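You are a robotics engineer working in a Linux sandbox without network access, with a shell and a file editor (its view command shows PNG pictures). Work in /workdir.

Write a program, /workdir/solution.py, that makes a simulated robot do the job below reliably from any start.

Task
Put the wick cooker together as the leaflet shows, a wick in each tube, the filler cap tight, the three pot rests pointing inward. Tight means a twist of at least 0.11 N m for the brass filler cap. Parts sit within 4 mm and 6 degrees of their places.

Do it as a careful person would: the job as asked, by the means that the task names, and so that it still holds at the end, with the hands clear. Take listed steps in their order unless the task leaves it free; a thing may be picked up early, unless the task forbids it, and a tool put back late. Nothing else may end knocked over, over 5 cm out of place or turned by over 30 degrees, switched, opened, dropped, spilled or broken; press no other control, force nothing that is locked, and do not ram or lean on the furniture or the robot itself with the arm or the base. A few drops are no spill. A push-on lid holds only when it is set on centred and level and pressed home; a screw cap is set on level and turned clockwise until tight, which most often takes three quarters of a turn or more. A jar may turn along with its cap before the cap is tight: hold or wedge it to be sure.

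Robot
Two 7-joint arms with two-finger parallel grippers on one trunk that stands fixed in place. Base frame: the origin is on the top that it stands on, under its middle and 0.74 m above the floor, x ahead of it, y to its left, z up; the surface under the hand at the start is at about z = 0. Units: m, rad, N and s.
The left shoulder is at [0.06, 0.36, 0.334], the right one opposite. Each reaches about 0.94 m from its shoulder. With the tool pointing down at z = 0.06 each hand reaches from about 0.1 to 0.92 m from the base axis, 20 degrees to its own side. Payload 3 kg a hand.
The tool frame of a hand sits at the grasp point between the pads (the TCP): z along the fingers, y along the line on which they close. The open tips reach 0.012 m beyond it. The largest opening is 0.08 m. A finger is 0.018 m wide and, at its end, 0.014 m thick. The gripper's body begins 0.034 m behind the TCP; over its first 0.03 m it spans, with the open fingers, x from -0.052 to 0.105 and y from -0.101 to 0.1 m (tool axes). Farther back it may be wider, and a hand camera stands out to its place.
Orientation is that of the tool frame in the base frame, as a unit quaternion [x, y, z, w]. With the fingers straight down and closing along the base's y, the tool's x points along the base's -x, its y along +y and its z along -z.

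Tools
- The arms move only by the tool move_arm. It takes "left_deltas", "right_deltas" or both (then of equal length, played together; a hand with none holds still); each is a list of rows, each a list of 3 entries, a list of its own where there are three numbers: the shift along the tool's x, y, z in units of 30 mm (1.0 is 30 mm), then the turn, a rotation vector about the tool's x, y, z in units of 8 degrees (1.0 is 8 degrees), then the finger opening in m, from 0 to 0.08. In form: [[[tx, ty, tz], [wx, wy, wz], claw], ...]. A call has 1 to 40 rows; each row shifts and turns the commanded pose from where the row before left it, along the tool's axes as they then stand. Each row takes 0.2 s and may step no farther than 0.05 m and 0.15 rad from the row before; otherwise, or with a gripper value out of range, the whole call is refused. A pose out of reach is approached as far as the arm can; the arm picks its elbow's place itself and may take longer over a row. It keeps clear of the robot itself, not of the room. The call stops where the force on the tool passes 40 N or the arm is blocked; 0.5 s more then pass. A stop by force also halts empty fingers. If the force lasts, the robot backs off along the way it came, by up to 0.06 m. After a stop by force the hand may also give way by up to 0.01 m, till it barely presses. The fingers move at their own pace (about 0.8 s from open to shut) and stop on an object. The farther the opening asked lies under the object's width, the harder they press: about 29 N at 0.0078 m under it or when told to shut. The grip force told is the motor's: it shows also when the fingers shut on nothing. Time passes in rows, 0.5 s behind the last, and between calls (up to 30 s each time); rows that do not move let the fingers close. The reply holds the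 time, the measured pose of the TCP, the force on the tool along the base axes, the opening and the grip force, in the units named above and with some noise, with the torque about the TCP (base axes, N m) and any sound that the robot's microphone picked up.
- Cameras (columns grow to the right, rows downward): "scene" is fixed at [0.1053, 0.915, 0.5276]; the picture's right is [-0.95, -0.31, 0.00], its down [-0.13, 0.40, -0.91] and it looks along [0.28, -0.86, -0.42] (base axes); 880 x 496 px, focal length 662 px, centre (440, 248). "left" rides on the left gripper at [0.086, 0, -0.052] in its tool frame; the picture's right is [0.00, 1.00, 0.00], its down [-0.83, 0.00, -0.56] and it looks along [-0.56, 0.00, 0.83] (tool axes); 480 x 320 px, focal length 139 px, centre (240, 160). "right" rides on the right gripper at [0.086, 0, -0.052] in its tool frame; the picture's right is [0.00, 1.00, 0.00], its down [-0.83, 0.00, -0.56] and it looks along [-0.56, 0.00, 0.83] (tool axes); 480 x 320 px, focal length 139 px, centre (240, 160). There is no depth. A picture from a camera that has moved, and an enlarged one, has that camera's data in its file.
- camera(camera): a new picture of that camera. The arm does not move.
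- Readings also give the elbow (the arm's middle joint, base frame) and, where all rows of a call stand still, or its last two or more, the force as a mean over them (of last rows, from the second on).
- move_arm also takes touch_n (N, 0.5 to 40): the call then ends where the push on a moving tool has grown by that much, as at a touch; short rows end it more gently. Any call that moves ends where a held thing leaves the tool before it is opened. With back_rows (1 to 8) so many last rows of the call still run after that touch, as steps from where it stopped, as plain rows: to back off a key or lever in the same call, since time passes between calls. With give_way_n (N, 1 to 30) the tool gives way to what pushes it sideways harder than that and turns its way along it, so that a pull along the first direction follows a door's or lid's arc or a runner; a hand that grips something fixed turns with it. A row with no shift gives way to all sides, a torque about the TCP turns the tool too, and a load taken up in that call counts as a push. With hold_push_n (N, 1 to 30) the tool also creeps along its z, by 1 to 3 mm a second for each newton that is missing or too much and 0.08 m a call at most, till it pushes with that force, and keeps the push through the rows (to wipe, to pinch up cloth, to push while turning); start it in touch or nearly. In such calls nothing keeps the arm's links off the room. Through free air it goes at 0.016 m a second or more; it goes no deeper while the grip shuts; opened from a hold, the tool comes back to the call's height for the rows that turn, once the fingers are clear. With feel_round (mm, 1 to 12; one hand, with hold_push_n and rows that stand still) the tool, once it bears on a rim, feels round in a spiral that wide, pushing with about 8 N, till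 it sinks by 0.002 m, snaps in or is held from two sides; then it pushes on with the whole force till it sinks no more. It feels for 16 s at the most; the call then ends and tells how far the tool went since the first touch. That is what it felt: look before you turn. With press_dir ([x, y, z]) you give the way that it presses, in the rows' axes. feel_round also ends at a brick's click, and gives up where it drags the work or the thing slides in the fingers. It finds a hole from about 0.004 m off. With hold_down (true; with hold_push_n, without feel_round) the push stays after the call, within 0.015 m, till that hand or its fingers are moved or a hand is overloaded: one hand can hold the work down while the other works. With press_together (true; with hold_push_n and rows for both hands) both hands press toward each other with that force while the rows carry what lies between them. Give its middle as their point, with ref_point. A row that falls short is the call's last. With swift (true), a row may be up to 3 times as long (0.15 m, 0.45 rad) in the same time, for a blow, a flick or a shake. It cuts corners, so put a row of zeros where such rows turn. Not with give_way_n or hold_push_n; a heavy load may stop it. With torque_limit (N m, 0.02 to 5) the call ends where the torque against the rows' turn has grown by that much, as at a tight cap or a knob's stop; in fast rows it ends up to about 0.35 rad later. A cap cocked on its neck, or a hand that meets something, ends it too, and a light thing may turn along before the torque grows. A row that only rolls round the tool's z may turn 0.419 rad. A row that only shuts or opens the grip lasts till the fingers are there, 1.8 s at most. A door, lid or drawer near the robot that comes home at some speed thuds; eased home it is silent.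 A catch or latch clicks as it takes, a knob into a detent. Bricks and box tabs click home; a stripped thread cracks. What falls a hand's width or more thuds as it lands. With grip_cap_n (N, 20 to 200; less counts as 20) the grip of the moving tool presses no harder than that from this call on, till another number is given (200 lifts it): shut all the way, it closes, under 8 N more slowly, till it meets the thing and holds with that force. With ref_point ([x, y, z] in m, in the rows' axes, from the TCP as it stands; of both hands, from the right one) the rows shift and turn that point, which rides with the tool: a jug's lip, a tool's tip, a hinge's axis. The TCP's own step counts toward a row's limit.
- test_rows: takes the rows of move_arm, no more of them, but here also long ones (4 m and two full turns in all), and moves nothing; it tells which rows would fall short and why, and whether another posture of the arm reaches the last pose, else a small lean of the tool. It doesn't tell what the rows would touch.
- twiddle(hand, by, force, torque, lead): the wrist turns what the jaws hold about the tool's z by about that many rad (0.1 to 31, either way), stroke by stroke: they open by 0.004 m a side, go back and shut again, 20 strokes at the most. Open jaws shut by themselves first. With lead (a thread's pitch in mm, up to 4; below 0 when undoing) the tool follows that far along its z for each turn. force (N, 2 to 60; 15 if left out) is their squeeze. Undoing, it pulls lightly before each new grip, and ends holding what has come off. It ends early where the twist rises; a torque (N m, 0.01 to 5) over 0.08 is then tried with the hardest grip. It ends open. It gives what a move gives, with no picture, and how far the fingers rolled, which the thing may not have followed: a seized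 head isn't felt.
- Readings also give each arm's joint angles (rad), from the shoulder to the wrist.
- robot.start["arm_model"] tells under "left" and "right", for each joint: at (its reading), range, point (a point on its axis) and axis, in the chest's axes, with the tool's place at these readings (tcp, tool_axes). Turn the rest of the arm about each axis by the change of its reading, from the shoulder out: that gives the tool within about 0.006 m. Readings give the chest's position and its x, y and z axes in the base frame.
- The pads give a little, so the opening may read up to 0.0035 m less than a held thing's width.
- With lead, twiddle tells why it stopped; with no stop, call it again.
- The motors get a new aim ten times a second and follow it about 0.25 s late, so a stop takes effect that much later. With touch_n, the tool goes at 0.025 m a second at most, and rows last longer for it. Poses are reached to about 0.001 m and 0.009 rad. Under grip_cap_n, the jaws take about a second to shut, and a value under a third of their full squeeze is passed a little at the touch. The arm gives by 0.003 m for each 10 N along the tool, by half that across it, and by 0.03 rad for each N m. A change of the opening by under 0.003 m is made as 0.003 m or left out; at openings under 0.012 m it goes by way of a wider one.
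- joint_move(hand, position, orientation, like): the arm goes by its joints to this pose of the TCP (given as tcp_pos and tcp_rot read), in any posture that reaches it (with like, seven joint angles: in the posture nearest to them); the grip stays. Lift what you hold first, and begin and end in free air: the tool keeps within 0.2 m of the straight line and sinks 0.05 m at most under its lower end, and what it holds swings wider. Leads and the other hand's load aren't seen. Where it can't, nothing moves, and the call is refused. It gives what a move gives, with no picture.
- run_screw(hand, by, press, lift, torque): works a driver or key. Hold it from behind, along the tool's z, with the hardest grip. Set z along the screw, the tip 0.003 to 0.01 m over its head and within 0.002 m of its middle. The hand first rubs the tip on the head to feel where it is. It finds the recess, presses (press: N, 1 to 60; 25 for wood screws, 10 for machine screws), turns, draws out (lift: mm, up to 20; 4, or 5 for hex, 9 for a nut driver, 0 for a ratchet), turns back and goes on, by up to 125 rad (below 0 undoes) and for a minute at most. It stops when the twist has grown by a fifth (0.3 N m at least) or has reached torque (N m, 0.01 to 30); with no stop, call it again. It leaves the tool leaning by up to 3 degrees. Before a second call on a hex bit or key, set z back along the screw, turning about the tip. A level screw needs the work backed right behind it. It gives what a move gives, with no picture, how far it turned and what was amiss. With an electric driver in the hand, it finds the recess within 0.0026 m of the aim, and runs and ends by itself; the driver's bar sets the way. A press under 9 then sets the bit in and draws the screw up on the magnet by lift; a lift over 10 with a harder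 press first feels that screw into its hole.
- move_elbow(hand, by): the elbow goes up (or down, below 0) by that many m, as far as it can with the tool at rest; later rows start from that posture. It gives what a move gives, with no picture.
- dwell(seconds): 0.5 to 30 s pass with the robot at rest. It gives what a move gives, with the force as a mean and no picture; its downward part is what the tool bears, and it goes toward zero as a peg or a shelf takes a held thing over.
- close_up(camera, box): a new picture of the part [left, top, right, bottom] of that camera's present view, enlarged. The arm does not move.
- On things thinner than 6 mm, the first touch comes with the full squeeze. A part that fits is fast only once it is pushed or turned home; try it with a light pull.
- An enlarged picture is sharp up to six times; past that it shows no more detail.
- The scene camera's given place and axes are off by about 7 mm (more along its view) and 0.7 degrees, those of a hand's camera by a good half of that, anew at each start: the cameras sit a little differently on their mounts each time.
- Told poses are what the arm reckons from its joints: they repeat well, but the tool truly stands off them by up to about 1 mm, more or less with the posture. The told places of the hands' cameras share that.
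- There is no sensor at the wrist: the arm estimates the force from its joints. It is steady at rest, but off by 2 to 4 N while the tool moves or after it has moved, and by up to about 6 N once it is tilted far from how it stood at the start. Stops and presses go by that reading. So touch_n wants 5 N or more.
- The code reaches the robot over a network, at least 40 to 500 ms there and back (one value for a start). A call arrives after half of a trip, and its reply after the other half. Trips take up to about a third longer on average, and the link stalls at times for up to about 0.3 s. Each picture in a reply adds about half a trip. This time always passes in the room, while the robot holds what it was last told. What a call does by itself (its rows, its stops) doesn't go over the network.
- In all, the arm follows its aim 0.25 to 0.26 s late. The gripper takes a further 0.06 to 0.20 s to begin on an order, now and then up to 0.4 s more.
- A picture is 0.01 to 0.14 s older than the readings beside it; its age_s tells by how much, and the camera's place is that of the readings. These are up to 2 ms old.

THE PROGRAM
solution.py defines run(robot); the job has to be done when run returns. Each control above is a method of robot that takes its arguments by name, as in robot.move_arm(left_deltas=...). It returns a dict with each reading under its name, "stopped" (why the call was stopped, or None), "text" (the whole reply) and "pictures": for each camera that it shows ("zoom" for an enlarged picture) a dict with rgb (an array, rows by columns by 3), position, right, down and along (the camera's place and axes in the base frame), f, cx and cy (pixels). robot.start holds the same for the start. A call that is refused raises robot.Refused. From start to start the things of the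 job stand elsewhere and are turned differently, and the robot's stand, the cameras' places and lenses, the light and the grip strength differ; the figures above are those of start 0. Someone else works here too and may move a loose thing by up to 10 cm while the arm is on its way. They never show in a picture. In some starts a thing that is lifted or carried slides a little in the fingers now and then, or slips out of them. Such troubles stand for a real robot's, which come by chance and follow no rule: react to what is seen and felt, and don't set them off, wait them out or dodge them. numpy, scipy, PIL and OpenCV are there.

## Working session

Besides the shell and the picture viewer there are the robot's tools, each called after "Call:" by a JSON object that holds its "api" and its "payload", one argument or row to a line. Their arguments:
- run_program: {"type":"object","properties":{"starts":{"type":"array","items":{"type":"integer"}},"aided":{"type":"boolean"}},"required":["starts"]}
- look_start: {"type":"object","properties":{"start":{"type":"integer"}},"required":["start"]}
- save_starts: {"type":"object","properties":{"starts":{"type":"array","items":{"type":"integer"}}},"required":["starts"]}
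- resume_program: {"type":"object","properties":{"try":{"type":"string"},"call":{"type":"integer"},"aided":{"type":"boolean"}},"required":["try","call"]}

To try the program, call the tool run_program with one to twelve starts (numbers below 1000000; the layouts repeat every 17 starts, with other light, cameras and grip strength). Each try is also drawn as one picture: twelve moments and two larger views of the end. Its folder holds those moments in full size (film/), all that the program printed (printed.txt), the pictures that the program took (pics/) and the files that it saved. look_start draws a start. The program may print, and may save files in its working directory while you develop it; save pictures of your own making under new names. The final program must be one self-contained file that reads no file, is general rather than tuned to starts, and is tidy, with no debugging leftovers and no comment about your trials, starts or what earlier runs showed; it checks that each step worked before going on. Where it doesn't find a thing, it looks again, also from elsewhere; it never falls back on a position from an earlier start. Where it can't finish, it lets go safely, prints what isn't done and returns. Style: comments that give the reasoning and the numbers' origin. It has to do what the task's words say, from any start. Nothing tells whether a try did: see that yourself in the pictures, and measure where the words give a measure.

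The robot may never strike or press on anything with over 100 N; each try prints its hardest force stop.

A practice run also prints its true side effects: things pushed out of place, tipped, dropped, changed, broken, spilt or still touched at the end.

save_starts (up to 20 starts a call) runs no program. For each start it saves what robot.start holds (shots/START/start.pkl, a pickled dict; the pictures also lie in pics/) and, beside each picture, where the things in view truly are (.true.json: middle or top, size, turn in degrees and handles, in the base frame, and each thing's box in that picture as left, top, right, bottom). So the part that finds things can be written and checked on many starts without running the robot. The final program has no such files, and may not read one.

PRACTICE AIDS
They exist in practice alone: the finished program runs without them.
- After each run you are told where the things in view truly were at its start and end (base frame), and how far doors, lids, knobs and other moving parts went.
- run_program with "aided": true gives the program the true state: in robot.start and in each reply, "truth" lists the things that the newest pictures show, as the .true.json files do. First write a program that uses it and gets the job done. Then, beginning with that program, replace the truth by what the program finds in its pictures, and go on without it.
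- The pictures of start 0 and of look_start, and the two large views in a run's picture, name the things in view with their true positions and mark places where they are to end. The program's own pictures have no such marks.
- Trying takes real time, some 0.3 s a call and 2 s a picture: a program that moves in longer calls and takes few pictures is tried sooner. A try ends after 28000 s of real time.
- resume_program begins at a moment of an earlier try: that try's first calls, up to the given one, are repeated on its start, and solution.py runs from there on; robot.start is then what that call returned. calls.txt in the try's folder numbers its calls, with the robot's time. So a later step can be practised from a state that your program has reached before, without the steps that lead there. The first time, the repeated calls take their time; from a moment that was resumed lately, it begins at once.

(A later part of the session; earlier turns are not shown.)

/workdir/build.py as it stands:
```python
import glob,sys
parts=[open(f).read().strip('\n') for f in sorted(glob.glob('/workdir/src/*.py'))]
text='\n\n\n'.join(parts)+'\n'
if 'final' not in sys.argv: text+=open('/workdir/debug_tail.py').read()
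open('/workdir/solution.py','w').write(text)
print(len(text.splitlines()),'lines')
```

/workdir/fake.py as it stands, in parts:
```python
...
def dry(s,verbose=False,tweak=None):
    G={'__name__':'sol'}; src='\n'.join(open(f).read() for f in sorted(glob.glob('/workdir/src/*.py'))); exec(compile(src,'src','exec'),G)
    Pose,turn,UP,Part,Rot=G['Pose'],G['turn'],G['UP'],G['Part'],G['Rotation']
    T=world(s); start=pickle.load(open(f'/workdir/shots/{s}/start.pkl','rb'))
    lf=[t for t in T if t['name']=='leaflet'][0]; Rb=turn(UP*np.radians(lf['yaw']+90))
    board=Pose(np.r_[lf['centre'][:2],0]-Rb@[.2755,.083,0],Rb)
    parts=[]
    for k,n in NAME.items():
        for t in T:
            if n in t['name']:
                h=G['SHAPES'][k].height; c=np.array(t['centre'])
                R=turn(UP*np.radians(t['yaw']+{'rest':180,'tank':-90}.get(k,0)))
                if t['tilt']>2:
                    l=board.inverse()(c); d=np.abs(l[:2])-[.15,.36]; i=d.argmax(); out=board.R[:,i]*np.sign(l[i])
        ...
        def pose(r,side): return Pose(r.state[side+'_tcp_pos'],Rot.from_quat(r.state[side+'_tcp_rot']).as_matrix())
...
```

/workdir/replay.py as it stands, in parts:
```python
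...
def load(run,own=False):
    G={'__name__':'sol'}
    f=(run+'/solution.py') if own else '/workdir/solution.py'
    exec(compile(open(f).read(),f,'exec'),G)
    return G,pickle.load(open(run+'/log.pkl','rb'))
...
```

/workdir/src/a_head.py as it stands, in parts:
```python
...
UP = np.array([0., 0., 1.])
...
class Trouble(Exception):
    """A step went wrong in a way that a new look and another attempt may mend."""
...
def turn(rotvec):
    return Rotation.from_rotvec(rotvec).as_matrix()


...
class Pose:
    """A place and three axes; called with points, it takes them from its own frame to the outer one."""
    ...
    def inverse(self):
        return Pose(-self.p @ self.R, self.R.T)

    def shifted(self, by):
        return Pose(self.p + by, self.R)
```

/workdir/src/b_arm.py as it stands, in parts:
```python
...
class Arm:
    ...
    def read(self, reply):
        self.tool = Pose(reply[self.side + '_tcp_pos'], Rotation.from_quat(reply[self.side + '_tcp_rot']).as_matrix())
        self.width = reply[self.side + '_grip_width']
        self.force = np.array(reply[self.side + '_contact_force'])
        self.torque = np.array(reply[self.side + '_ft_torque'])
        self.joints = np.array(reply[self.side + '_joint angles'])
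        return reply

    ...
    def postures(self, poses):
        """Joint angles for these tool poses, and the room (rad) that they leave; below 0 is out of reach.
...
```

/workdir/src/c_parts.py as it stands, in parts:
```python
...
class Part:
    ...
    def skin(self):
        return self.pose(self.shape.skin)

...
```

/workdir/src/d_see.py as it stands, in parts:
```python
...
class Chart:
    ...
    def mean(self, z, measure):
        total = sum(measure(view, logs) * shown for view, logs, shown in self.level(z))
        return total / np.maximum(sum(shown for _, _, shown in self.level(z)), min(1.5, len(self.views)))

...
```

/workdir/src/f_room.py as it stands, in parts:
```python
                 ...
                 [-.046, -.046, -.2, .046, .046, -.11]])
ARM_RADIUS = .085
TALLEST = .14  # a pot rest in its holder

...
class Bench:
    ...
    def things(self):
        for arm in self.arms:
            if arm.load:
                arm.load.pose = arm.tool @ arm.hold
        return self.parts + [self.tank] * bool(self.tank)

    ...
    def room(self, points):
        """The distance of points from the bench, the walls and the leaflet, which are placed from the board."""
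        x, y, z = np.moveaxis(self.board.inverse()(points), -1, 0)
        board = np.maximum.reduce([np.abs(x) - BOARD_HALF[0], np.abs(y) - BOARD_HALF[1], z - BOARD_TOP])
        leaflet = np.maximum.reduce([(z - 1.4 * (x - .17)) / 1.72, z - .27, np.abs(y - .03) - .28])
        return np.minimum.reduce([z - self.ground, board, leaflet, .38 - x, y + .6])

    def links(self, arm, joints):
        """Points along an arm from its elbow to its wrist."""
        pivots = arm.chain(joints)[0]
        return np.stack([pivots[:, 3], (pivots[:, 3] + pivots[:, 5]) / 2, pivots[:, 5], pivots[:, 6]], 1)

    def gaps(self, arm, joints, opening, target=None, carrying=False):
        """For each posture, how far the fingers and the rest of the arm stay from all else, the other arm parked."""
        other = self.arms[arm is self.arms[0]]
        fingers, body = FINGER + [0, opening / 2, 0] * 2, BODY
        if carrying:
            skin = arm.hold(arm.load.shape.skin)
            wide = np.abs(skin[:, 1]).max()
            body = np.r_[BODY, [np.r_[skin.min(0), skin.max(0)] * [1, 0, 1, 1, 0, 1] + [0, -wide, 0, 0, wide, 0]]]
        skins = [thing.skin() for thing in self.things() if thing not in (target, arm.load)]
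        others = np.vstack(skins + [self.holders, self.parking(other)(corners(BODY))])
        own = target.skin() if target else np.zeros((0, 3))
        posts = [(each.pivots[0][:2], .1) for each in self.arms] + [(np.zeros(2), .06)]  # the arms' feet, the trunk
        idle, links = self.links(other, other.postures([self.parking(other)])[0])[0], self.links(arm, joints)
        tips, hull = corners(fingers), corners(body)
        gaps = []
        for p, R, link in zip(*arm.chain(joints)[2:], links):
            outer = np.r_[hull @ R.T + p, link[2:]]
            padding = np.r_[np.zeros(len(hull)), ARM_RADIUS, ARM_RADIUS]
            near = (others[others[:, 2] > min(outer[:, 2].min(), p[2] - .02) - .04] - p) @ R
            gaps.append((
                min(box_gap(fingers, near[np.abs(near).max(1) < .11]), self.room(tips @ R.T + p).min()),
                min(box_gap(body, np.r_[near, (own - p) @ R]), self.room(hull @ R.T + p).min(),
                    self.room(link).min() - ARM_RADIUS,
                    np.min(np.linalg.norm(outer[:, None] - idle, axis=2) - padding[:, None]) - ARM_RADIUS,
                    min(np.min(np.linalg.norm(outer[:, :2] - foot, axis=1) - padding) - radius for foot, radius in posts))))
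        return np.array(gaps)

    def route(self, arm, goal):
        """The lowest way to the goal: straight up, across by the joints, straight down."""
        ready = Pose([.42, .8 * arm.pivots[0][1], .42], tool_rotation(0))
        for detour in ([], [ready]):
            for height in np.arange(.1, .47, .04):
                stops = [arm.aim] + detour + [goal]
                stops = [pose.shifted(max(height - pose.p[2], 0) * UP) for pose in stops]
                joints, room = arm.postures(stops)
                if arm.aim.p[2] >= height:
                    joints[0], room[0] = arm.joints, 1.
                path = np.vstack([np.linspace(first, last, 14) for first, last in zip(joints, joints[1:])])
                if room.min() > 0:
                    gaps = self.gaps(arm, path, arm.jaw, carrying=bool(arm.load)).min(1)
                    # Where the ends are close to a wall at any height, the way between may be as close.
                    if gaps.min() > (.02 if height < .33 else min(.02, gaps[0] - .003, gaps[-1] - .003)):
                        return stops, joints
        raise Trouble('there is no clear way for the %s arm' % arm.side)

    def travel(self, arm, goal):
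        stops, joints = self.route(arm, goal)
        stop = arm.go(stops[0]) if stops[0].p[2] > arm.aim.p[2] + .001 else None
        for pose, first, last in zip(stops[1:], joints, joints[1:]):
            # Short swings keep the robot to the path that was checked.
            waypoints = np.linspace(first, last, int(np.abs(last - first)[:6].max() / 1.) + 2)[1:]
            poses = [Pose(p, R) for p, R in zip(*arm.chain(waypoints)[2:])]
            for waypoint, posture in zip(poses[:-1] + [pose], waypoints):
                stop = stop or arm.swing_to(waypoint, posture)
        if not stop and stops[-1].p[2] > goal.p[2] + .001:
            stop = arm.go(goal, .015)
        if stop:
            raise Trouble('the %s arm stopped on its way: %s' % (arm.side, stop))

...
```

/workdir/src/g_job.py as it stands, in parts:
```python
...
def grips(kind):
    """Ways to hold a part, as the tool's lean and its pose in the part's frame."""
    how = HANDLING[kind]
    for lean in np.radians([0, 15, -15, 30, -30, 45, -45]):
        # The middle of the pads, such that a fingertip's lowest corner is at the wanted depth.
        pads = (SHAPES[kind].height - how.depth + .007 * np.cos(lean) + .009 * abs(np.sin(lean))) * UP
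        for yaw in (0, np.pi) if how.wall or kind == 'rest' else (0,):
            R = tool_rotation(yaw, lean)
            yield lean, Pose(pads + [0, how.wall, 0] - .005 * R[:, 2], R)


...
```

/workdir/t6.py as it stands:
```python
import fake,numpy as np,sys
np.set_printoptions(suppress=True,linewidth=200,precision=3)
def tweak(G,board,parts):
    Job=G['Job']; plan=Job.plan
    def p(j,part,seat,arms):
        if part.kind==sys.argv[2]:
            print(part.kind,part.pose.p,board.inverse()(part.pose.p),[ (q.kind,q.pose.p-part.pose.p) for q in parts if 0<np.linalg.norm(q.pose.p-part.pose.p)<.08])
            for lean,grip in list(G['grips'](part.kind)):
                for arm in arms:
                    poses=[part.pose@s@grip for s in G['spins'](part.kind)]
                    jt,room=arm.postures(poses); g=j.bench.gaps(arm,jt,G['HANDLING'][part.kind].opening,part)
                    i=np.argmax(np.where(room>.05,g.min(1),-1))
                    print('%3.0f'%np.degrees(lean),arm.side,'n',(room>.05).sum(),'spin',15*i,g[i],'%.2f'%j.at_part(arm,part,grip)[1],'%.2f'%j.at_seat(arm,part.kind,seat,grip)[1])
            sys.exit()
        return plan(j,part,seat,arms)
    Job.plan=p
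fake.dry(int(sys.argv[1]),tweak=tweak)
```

```bash
cd /workdir; python - <<'E'
s=open('fake.py').read()
s=s.replace("board=Pose(np.r_[lf['centre'][:2],0]-Rb@[.2755,.083,0],Rb)","ws=[t for t in T if 'cotton wick' in t['name']]; Rb=turn(UP*np.radians(ws[0]['yaw']+90)); board=Pose(np.mean([t['centre'] for t in ws],0)*[1,1,0]-Rb@[-.085,-.218,0],Rb)")
open('fake.py','w').write(s)
s=open('src/f_room.py').read()
s=s.replace("(z - 1.4 * (x - .17)) / 1.72, z - .27, np.abs(y - .03) - .28]","(z - 1.4 * (x - .163)) / 1.72, z - .27, np.abs(y) - .3]")
open('src/f_room.py','w').write(s)
E
cat > dryall.sh <<'E'
export OMP_NUM_THREADS=1 OPENBLAS_NUM_THREADS=1; (python fake.py 0 1 2 3 4 5 6 7 8 > v/o1.txt 2>&1 & python fake.py 9 10 11 12 13 14 15 16 > v/o2.txt 2>&1; wait); cat v/o1.txt v/o2.txt | grep -v "^twiddle\|^The cooker" | uniq
E
sh dryall.sh
```

```text
0 ca:r15 wi:l0 wi:l0 wi:l0 wi:l0 wi:l0 wi:l0 na:r15 wi:r0 sh:l0 sp:l0 re:r0 re:r0 re:l0 calls 301 pics 111 17s
1 ca:r15 wi:l0 wi:l0 wi:l0 wi:l0 wi:l0 wi:l0 na:r0 wi:r15 sh:l0 sp:l0 re:r0 re:r0 re:r0 calls 296 pics 111 17s
2 ca:r15 wi:l0 wi:l0 wi:l0 wi:l0 wi:l0 wi:l0 na:r0 wi:r0 sh:l0 sp:l15 re:r0 re:r0 re:l0 calls 317 pics 111 16s
Trying again: there is no clear way for the right arm.
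Not done: there is no clear way for the right arm.
3 ca:r0 wi:l0 wi:l0 wi:l0 wi:l0 wi:l0 wi:l0 calls 190 pics 73 10s
4 ca:l0 wi:l0 wi:l0 wi:l0 wi:l0 wi:l0 wi:l0 na:l15 wi:r15 sh:l0 sp:l0 re:r0 re:r0 re:l0 calls 313 pics 111 15s
Trying again: the filler cap cannot be reached.
Not done: the filler cap cannot be reached.
5  calls 44 pics 23 2s
6 ca:r0 wi:l0 wi:l0 wi:l0 wi:l0 wi:l0 wi:l0 na:r30 wi:r15 sh:l0 sp:l0 re:r0 re:r0 re:l0 calls 305 pics 111 14s
7 ca:r15 wi:l0 wi:l0 wi:l0 wi:l0 wi:l0 wi:l0 na:r0 wi:r0 sh:l0 sp:l15 re:r15 re:r0 re:r0 calls 304 pics 111 16s
8 ca:r15 wi:l0 wi:l0 wi:l0 wi:l0 wi:l0 wi:l0 na:r0 wi:r0 sh:l0 sp:l0 re:r0 re:r0 re:l0 calls 303 pics 111 18s
9 ca:r15 wi:l0 wi:l0 wi:l0 wi:l0 wi:l0 wi:l0 na:r0 wi:r0 sh:l0 sp:l0 re:r0 re:l0 re:r0 calls 312 pics 111 16s
10 ca:l45 wi:l0 wi:l0 wi:l0 wi:l0 wi:l0 wi:l0 na:r15 wi:r15 sh:l0 sp:l15 re:r0 re:r0 re:l0 calls 313 pics 111 16s
Trying again: there is no clear way for the right arm.
Not done: there is no clear way for the right arm.
11 ca:r0 wi:l0 wi:l0 wi:l0 wi:l0 wi:l0 wi:l0 calls 199 pics 79 12s
12 ca:l0 wi:l0 wi:l0 wi:l0 wi:l0 wi:l0 wi:l15 na:l45 wi:r15 sh:l0 sp:l0 re:r0 re:l0 re:l0 calls 299 pics 110 15s
13 ca:r15 wi:l0 wi:l0 wi:l0 wi:l0 wi:l0 wi:l0 na:r15 wi:r0 sh:l0 sp:l0 re:r0 re:r0 re:l0 calls 307 pics 111 14s
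14 ca:r0 wi:l0 wi:l0 wi:l0 wi:l0 wi:l0 wi:l0 na:r30 wi:r0 sh:l0 sp:l0 re:r0 re:r0 re:r0 calls 299 pics 111 15s
15 ca:r30 wi:l0 wi:l15 wi:l15 wi:l15 wi:r30 wi:r45 na:r0 wi:r0 sh:l0 sp:r15 re:r15 re:r0 re:r0 calls 297 pics 109 16s
16 ca:l0 wi:l0 wi:l0 wi:l0 wi:l0 wi:l0 wi:l0 na:r0 wi:r0 sh:l0 sp:r15 re:r0 re:r0 re:r0 calls 297 pics 111 16s
```

```bash
cd /workdir; python t6.py 5 cap; cat > t7.py <<'E'
import fake,numpy as np,sys
np.set_printoptions(suppress=True,linewidth=200,precision=3)
def tweak(G,board,parts):
    B=G['Bench']; route=B.route; UP=G['UP']
    def r(b,arm,goal):
        try: return route(b,arm,goal)
        except G['Trouble']:
            print(arm.side,'from',arm.aim.p,arm.joints,'to',goal.p,'load',arm.load and arm.load.kind,sys._getframe(2).f_code.co_name)
            for h in np.arange(.1,.47,.08):
                stops=[p.shifted(max(h-p.p[2],0)*UP) for p in (arm.aim,goal)]; j,room=arm.postures(stops)
                print('%.2f'%h,room,j[1],b.gaps(arm,np.linspace(*j,14),arm.jaw,carrying=bool(arm.load)).min(1))
            sys.exit()
    B.route=r
fake.dry(int(sys.argv[1]),tweak=tweak)
E
python t7.py 3; python t7.py 11
```

```text
cap [ 0.519 -0.31   0.006] [ 0.157 -0.328  0.006] []
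  0 right n 21 spin 15 [ 0.003 -0.051] inf 0.84
  0 left n 0 spin 0 [ 0.006 -0.017] inf 0.63
 15 right n 21 spin 0 [ 0.    -0.025] inf 0.64
 15 left n 0 spin 0 [0.008 0.   ] inf 0.69
-15 right n 22 spin 180 [ 0.    -0.025] inf 0.64
-15 left n 0 spin 0 [-0.005 -0.013] inf 0.36
 30 right n 20 spin 0 [ 0.    -0.002] inf 1.04
 30 left n 6 spin 345 [-0.003 -0.005] inf 0.64
-30 right n 23 spin 180 [ 0.    -0.002] inf 0.93
-30 left n 4 spin 165 [-0.003 -0.005] inf 0.24
 45 right n 14 spin 60 [-0.001 -0.002] inf inf
 45 left n 8 spin 0 [ 0.001 -0.005] inf 1.34
-45 right n 20 spin 240 [-0.001  0.   ] inf inf
-45 left n 7 spin 180 [ 0.001 -0.005] inf 0.32
twiddle the twist at the wrist rose to the torque asked for 
right from [0.328 0.306 0.174] [0.971 0.746 0.069 1.461 0.838 1.132 1.096] to [0.195 0.378 0.119] load None pick
0.10 [0.662 0.273] [ 1.221  1.07   0.059  0.973  0.54   1.346 -2.077] [0.124 0.111 0.099 0.027 0.019 0.019 0.02  0.009 0.003 0.02  0.013 0.002 0.007 0.008]
0.18 [0.664 0.274] [ 1.219  0.984  0.054  0.974  0.538  1.421 -2.035] [0.124 0.111 0.099 0.093 0.097 0.042 0.047 0.04  0.026 0.019 0.023 0.03  0.019 0.008]
0.26 [0.691 0.183] [ 1.215  0.924  0.051  0.883  0.535  1.552 -1.962] [0.124 0.111 0.099 0.093 0.097 0.07  0.05  0.04  0.026 0.019 0.023 0.03  0.019 0.008]
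0.34 [ 0.661 -0.188] [ 1.209  1.026  0.056  0.512  0.54   1.788 -1.829] [0.124 0.111 0.099 0.093 0.096 0.072 0.052 0.04  0.028 0.02  0.022 0.031 0.02  0.008]
0.42 [ 0.513 -1.   ] [ 1.202  0.819  0.058  0.7    0.529  1.803 -1.822] [ 0.124  0.11   0.097  0.092  0.091  0.064  0.045  0.036  0.021  0.018  0.026  0.023  0.011 -0.001]
twiddle the twist at the wrist rose to the torque asked for 
right from [0.363 0.293 0.177] [0.917 0.768 0.068 1.412 0.809 1.186 1.086] to [0.239 0.365 0.122] load None pick
0.10 [0.691 0.278] [ 1.271  1.029  0.019  0.978  0.178  1.32  -2.39 ] [0.148 0.14  0.128 0.033 0.022 0.015 0.016 0.021 0.028 0.033 0.024 0.019 0.017 0.018]
0.18 [0.692 0.248] [ 1.271  0.963  0.018  0.948  0.176  1.415 -2.374] [0.149 0.146 0.131 0.13  0.11  0.086 0.074 0.058 0.055 0.064 0.057 0.044 0.031 0.018]
0.26 [0.687 0.087] [ 1.269  0.94   0.017  0.787  0.175  1.597 -2.344] [0.161 0.146 0.131 0.129 0.11  0.086 0.074 0.058 0.055 0.064 0.057 0.044 0.031 0.018]
0.34 [ 0.603 -1.   ] [ 1.264  0.766  0.02   0.908  0.168  1.649 -2.335] [0.161 0.145 0.129 0.128 0.105 0.082 0.07  0.054 0.054 0.064 0.05  0.037 0.024 0.01 ]
0.42 [ 0.443 -1.   ] [ 1.264  0.779  0.018  0.7    0.171  1.841 -2.306] [0.157 0.144 0.129 0.128 0.104 0.08  0.068 0.053 0.055 0.062 0.048 0.035 0.021 0.008]
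```

```bash
cd /workdir; cat > t8.py <<'E'
import fake,numpy as np,sys
np.set_printoptions(suppress=True,linewidth=200,precision=3)
def tweak(G,board,parts):
    Job=G['Job']; plan=Job.plan
    def p(j,part,seat,arms):
        arm=arms[0]; b=j.bench
        for lean,grip in list(G['grips'](part.kind)):
          for sp in (0,12):
            P=part.pose@G['spins']('cap')[sp]@grip
            jt,room=arm.postures([P])
            print('%.0f'%np.degrees(lean),sp,board.inverse()(P.p),P.R[:,2],'room',b.room(P(G['corners'](G['BODY']))).min().round(3),b.room(b.links(arm,jt))[0],[(t.kind,round(G['box_gap'](G['BODY'],P.inverse()(t.skin())),3)) for t in b.things() if G['box_gap'](G['BODY'],P.inverse()(t.skin()))<.02])
        sys.exit()
    Job.plan=p
fake.dry(int(sys.argv[1]),tweak=tweak)
E
python t8.py 5
```

```text
0 0 [ 0.164 -0.328  0.021] [-0.391  0.    -0.921] room -0.009 [0.244 0.256 0.143 0.034] []
0 12 [ 0.164 -0.328  0.021] [-0.391  0.    -0.921] room -0.009 [0.244 0.255 0.143 0.034] []
15 0 [ 0.163 -0.328  0.024] [-0.139  0.    -0.99 ] room 0.009 [0.244 0.255 0.187 0.06 ] []
15 12 [ 0.165 -0.328  0.023] [-0.616  0.    -0.788] room -0.025 [0.244 0.256 0.09  0.028] []
-15 0 [ 0.165 -0.328  0.023] [-0.616  0.    -0.788] room -0.025 [0.244 0.256 0.09  0.028] []
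-15 12 [ 0.163 -0.328  0.024] [-0.139 -0.    -0.99 ] room 0.009 [0.244 0.255 0.187 0.06 ] []
30 0 [ 0.162 -0.328  0.025] [ 0.122  0.    -0.993] room 0.01 [0.248 0.253 0.212 0.083] [('rest', np.float64(0.015))]
30 12 [ 0.167 -0.328  0.023] [-0.799  0.    -0.602] room -0.052 [0.244 0.227 0.032 0.028] []
-30 0 [ 0.167 -0.328  0.023] [-0.799  0.    -0.602] room -0.052 [0.244 0.227 0.032 0.028] []
-30 12 [ 0.162 -0.328  0.025] [ 0.122 -0.    -0.993] room 0.01 [0.248 0.253 0.212 0.083] [('rest', np.float64(0.015))]
45 0 [ 0.161 -0.328  0.025] [ 0.375  0.    -0.927] room 0.018 [0.261 0.265 0.176 0.1  ] [('rest', np.float64(0.008)), ('rest', np.float64(-0.005))]
45 12 [ 0.168 -0.328  0.023] [-0.927  0.    -0.375] room -0.074 [0.244 0.168 0.033 0.028] []
-45 0 [ 0.168 -0.328  0.023] [-0.927  0.    -0.375] room -0.074 [0.244 0.168 0.033 0.028] []
-45 12 [ 0.161 -0.328  0.025] [ 0.375 -0.    -0.927] room 0.01 [0.261 0.265 0.176 0.1  ] [('rest', np.float64(0.008)), ('rest', np.float64(-0.005))]
```

```bash
cd /workdir; python - <<'E'
s=open('src/f_room.py').read()
s=s.replace("ARM_RADIUS = .085\n","ARM_RADII = np.array([.085, .075, .075, .06])  # at the elbow, the forearm, the wrist and the last joint\n")
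s=s.replace("padding = np.r_[np.zeros(len(hull)), ARM_RADIUS, ARM_RADIUS]","padding = np.r_[np.zeros(len(hull)), ARM_RADII[2:]]")
s=s.replace("self.room(link).min() - ARM_RADIUS,","np.min(self.room(link) - ARM_RADII),")
s=s.replace("- padding[:, None]) - ARM_RADIUS,","- padding[:, None] - ARM_RADII),")
a=s.index("        for detour in ([], [ready]):"); b=s.index("    def travel(")
s=s[:a]+'''        ways = []
        for detour in ([], [ready]):
            for height in np.arange(.1, .47, .04):
                stops = [pose.shifted(max(height - pose.p[2], 0) * UP) for pose in [arm.aim] + detour + [goal]]
                joints, room = arm.postures(stops)
                if arm.aim.p[2] >= height:
                    joints[0], room[0] = arm.joints, 1.
                if room.min() > 0:
                    path = np.vstack([np.linspace(first, last, 14) for first, last in zip(joints, joints[1:])])
                    gaps = self.gaps(arm, path, arm.jaw, carrying=bool(arm.load)).min(1)
                    if gaps.min() > .02:
                        return stops, joints
                    if gaps.min() > min(.005, gaps[0] - .001):
                        ways.append((gaps[1:].min(), stops, joints))
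        if not ways:
            raise Trouble('there is no clear way for the %s arm' % arm.side)
        return max(ways, key=lambda way: way[0])[1:]  # near a wall or an arm's foot, no way is wide

'''+s[b:]
open('src/f_room.py','w').write(s)
s=open('src/g_job.py').read()
s=s.replace("np.radians([0, 15, -15, 30, -30, 45, -45])","np.radians([0, 12, -12, 24, -24, 36, -36, 48, -48])")
open('src/g_job.py','w').write(s)
E
sh dryall.sh; python build.py
```

```text
0 ca:r12 wi:l0 wi:l0 wi:l0 wi:l0 wi:l0 wi:l0 na:r12 wi:r0 sh:l0 sp:l0 re:r0 re:r0 re:l0 calls 299 pics 111 22s
1 ca:r0 wi:l0 wi:l0 wi:l0 wi:l0 wi:l0 wi:l0 na:r0 wi:r12 sh:l0 sp:l0 re:r0 re:r0 re:r0 calls 299 pics 111 21s
2 ca:r12 wi:l0 wi:l0 wi:l0 wi:l0 wi:l0 wi:l0 na:r0 wi:r0 sh:l0 sp:l0 re:r0 re:r0 re:l0 calls 317 pics 111 20s
Trying again: there is no clear way for the right arm.
Not done: there is no clear way for the right arm.
3 ca:r0 wi:l0 wi:l0 wi:l0 wi:l0 wi:l0 wi:l0 calls 190 pics 73 14s
4 ca:l0 wi:l0 wi:l0 wi:l0 wi:l0 wi:l0 wi:l0 na:r24 wi:r12 sh:l0 sp:l0 re:r0 re:r0 re:l0 calls 318 pics 111 20s
5 ca:r24 wi:l0 wi:l0 wi:l0 wi:l0 wi:l0 wi:l0 na:r0 wi:r0 sh:l0 sp:l0 re:r0 re:r0 re:r0 calls 307 pics 111 20s
6 ca:r0 wi:l0 wi:l0 wi:l0 wi:l0 wi:l0 wi:l0 na:r12 wi:r12 sh:l0 sp:l0 re:r0 re:r0 re:l0 calls 312 pics 111 21s
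7 ca:r12 wi:l0 wi:l0 wi:l0 wi:l0 wi:l0 wi:l0 na:r0 wi:r0 sh:l0 sp:l12 re:r12 re:r0 re:r0 calls 309 pics 111 17s
8 ca:r12 wi:l0 wi:l0 wi:l0 wi:l0 wi:l0 wi:l0 na:r0 wi:r0 sh:l0 sp:l0 re:r0 re:r0 re:l0 calls 301 pics 111 19s
9 ca:r12 wi:l0 wi:l0 wi:l0 wi:l0 wi:l0 wi:l0 na:r0 wi:r0 sh:l0 sp:l0 re:r0 re:l0 re:r0 calls 310 pics 111 21s
10 ca:r24 wi:l0 wi:l0 wi:l0 wi:l0 wi:l0 wi:l0 na:r0 wi:r12 sh:l0 sp:l12 re:r0 re:r0 re:l0 calls 317 pics 111 21s
11 ca:r0 wi:l0 wi:l0 wi:l0 wi:l0 wi:l0 wi:l0 na:r12 wi:r0 sh:l0 sp:r12 re:r0 re:l0 re:r0 calls 316 pics 117 21s
12 ca:l0 wi:l0 wi:l0 wi:l0 wi:l0 wi:l0 wi:l0 na:l48 wi:r0 sh:l0 sp:l0 re:r0 re:l0 re:l0 calls 304 pics 111 22s
13 ca:r12 wi:l0 wi:l0 wi:l0 wi:l0 wi:l0 wi:l0 na:r0 wi:r0 sh:l0 sp:l0 re:r0 re:r0 re:l0 calls 311 pics 111 20s
14 ca:r0 wi:l0 wi:l0 wi:l0 wi:l0 wi:l0 wi:l0 na:r24 wi:r0 sh:l0 sp:l0 re:r0 re:r0 re:r0 calls 302 pics 111 21s
15 ca:r36 wi:l0 wi:l0 wi:l12 wi:l12 wi:r24 wi:r36 na:r0 wi:r0 sh:l0 sp:r12 re:r12 re:r0 re:r0 calls 302 pics 110 20s
16 ca:l0 wi:l0 wi:l0 wi:l0 wi:l0 wi:l0 wi:l0 na:r0 wi:r0 sh:l0 sp:r12 re:r0 re:r0 re:r0 calls 299 pics 111 17s
1334 lines
```

```bash
cd /workdir && wc -l src/*.py && ls
```

```text
   67 src/a_head.py
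  135 src/b_arm.py
  155 src/c_parts.py
  201 src/d_see.py
  145 src/e_find.py
  177 src/f_room.py
  383 src/g_job.py
 1263 total
ba1.py
build.py
corr0L.npy
corr0R.npy
data.py
debug_tail.py
dev.py
dryall.sh
fake.py
geo.py
lg.py
m1.py
m2.py
m3.py
m4.py
mont.py
old_arm.py
pics
replay.py
runs
shots
solution.py
src
start0
t1.py
t2.py
t3.py
t4.py
t5.py
t6.py
t7.py
t8.py
truth_all.txt
v
x10.py
x12.py
x14.py
x15.py
xhead.py
xlib.py
```

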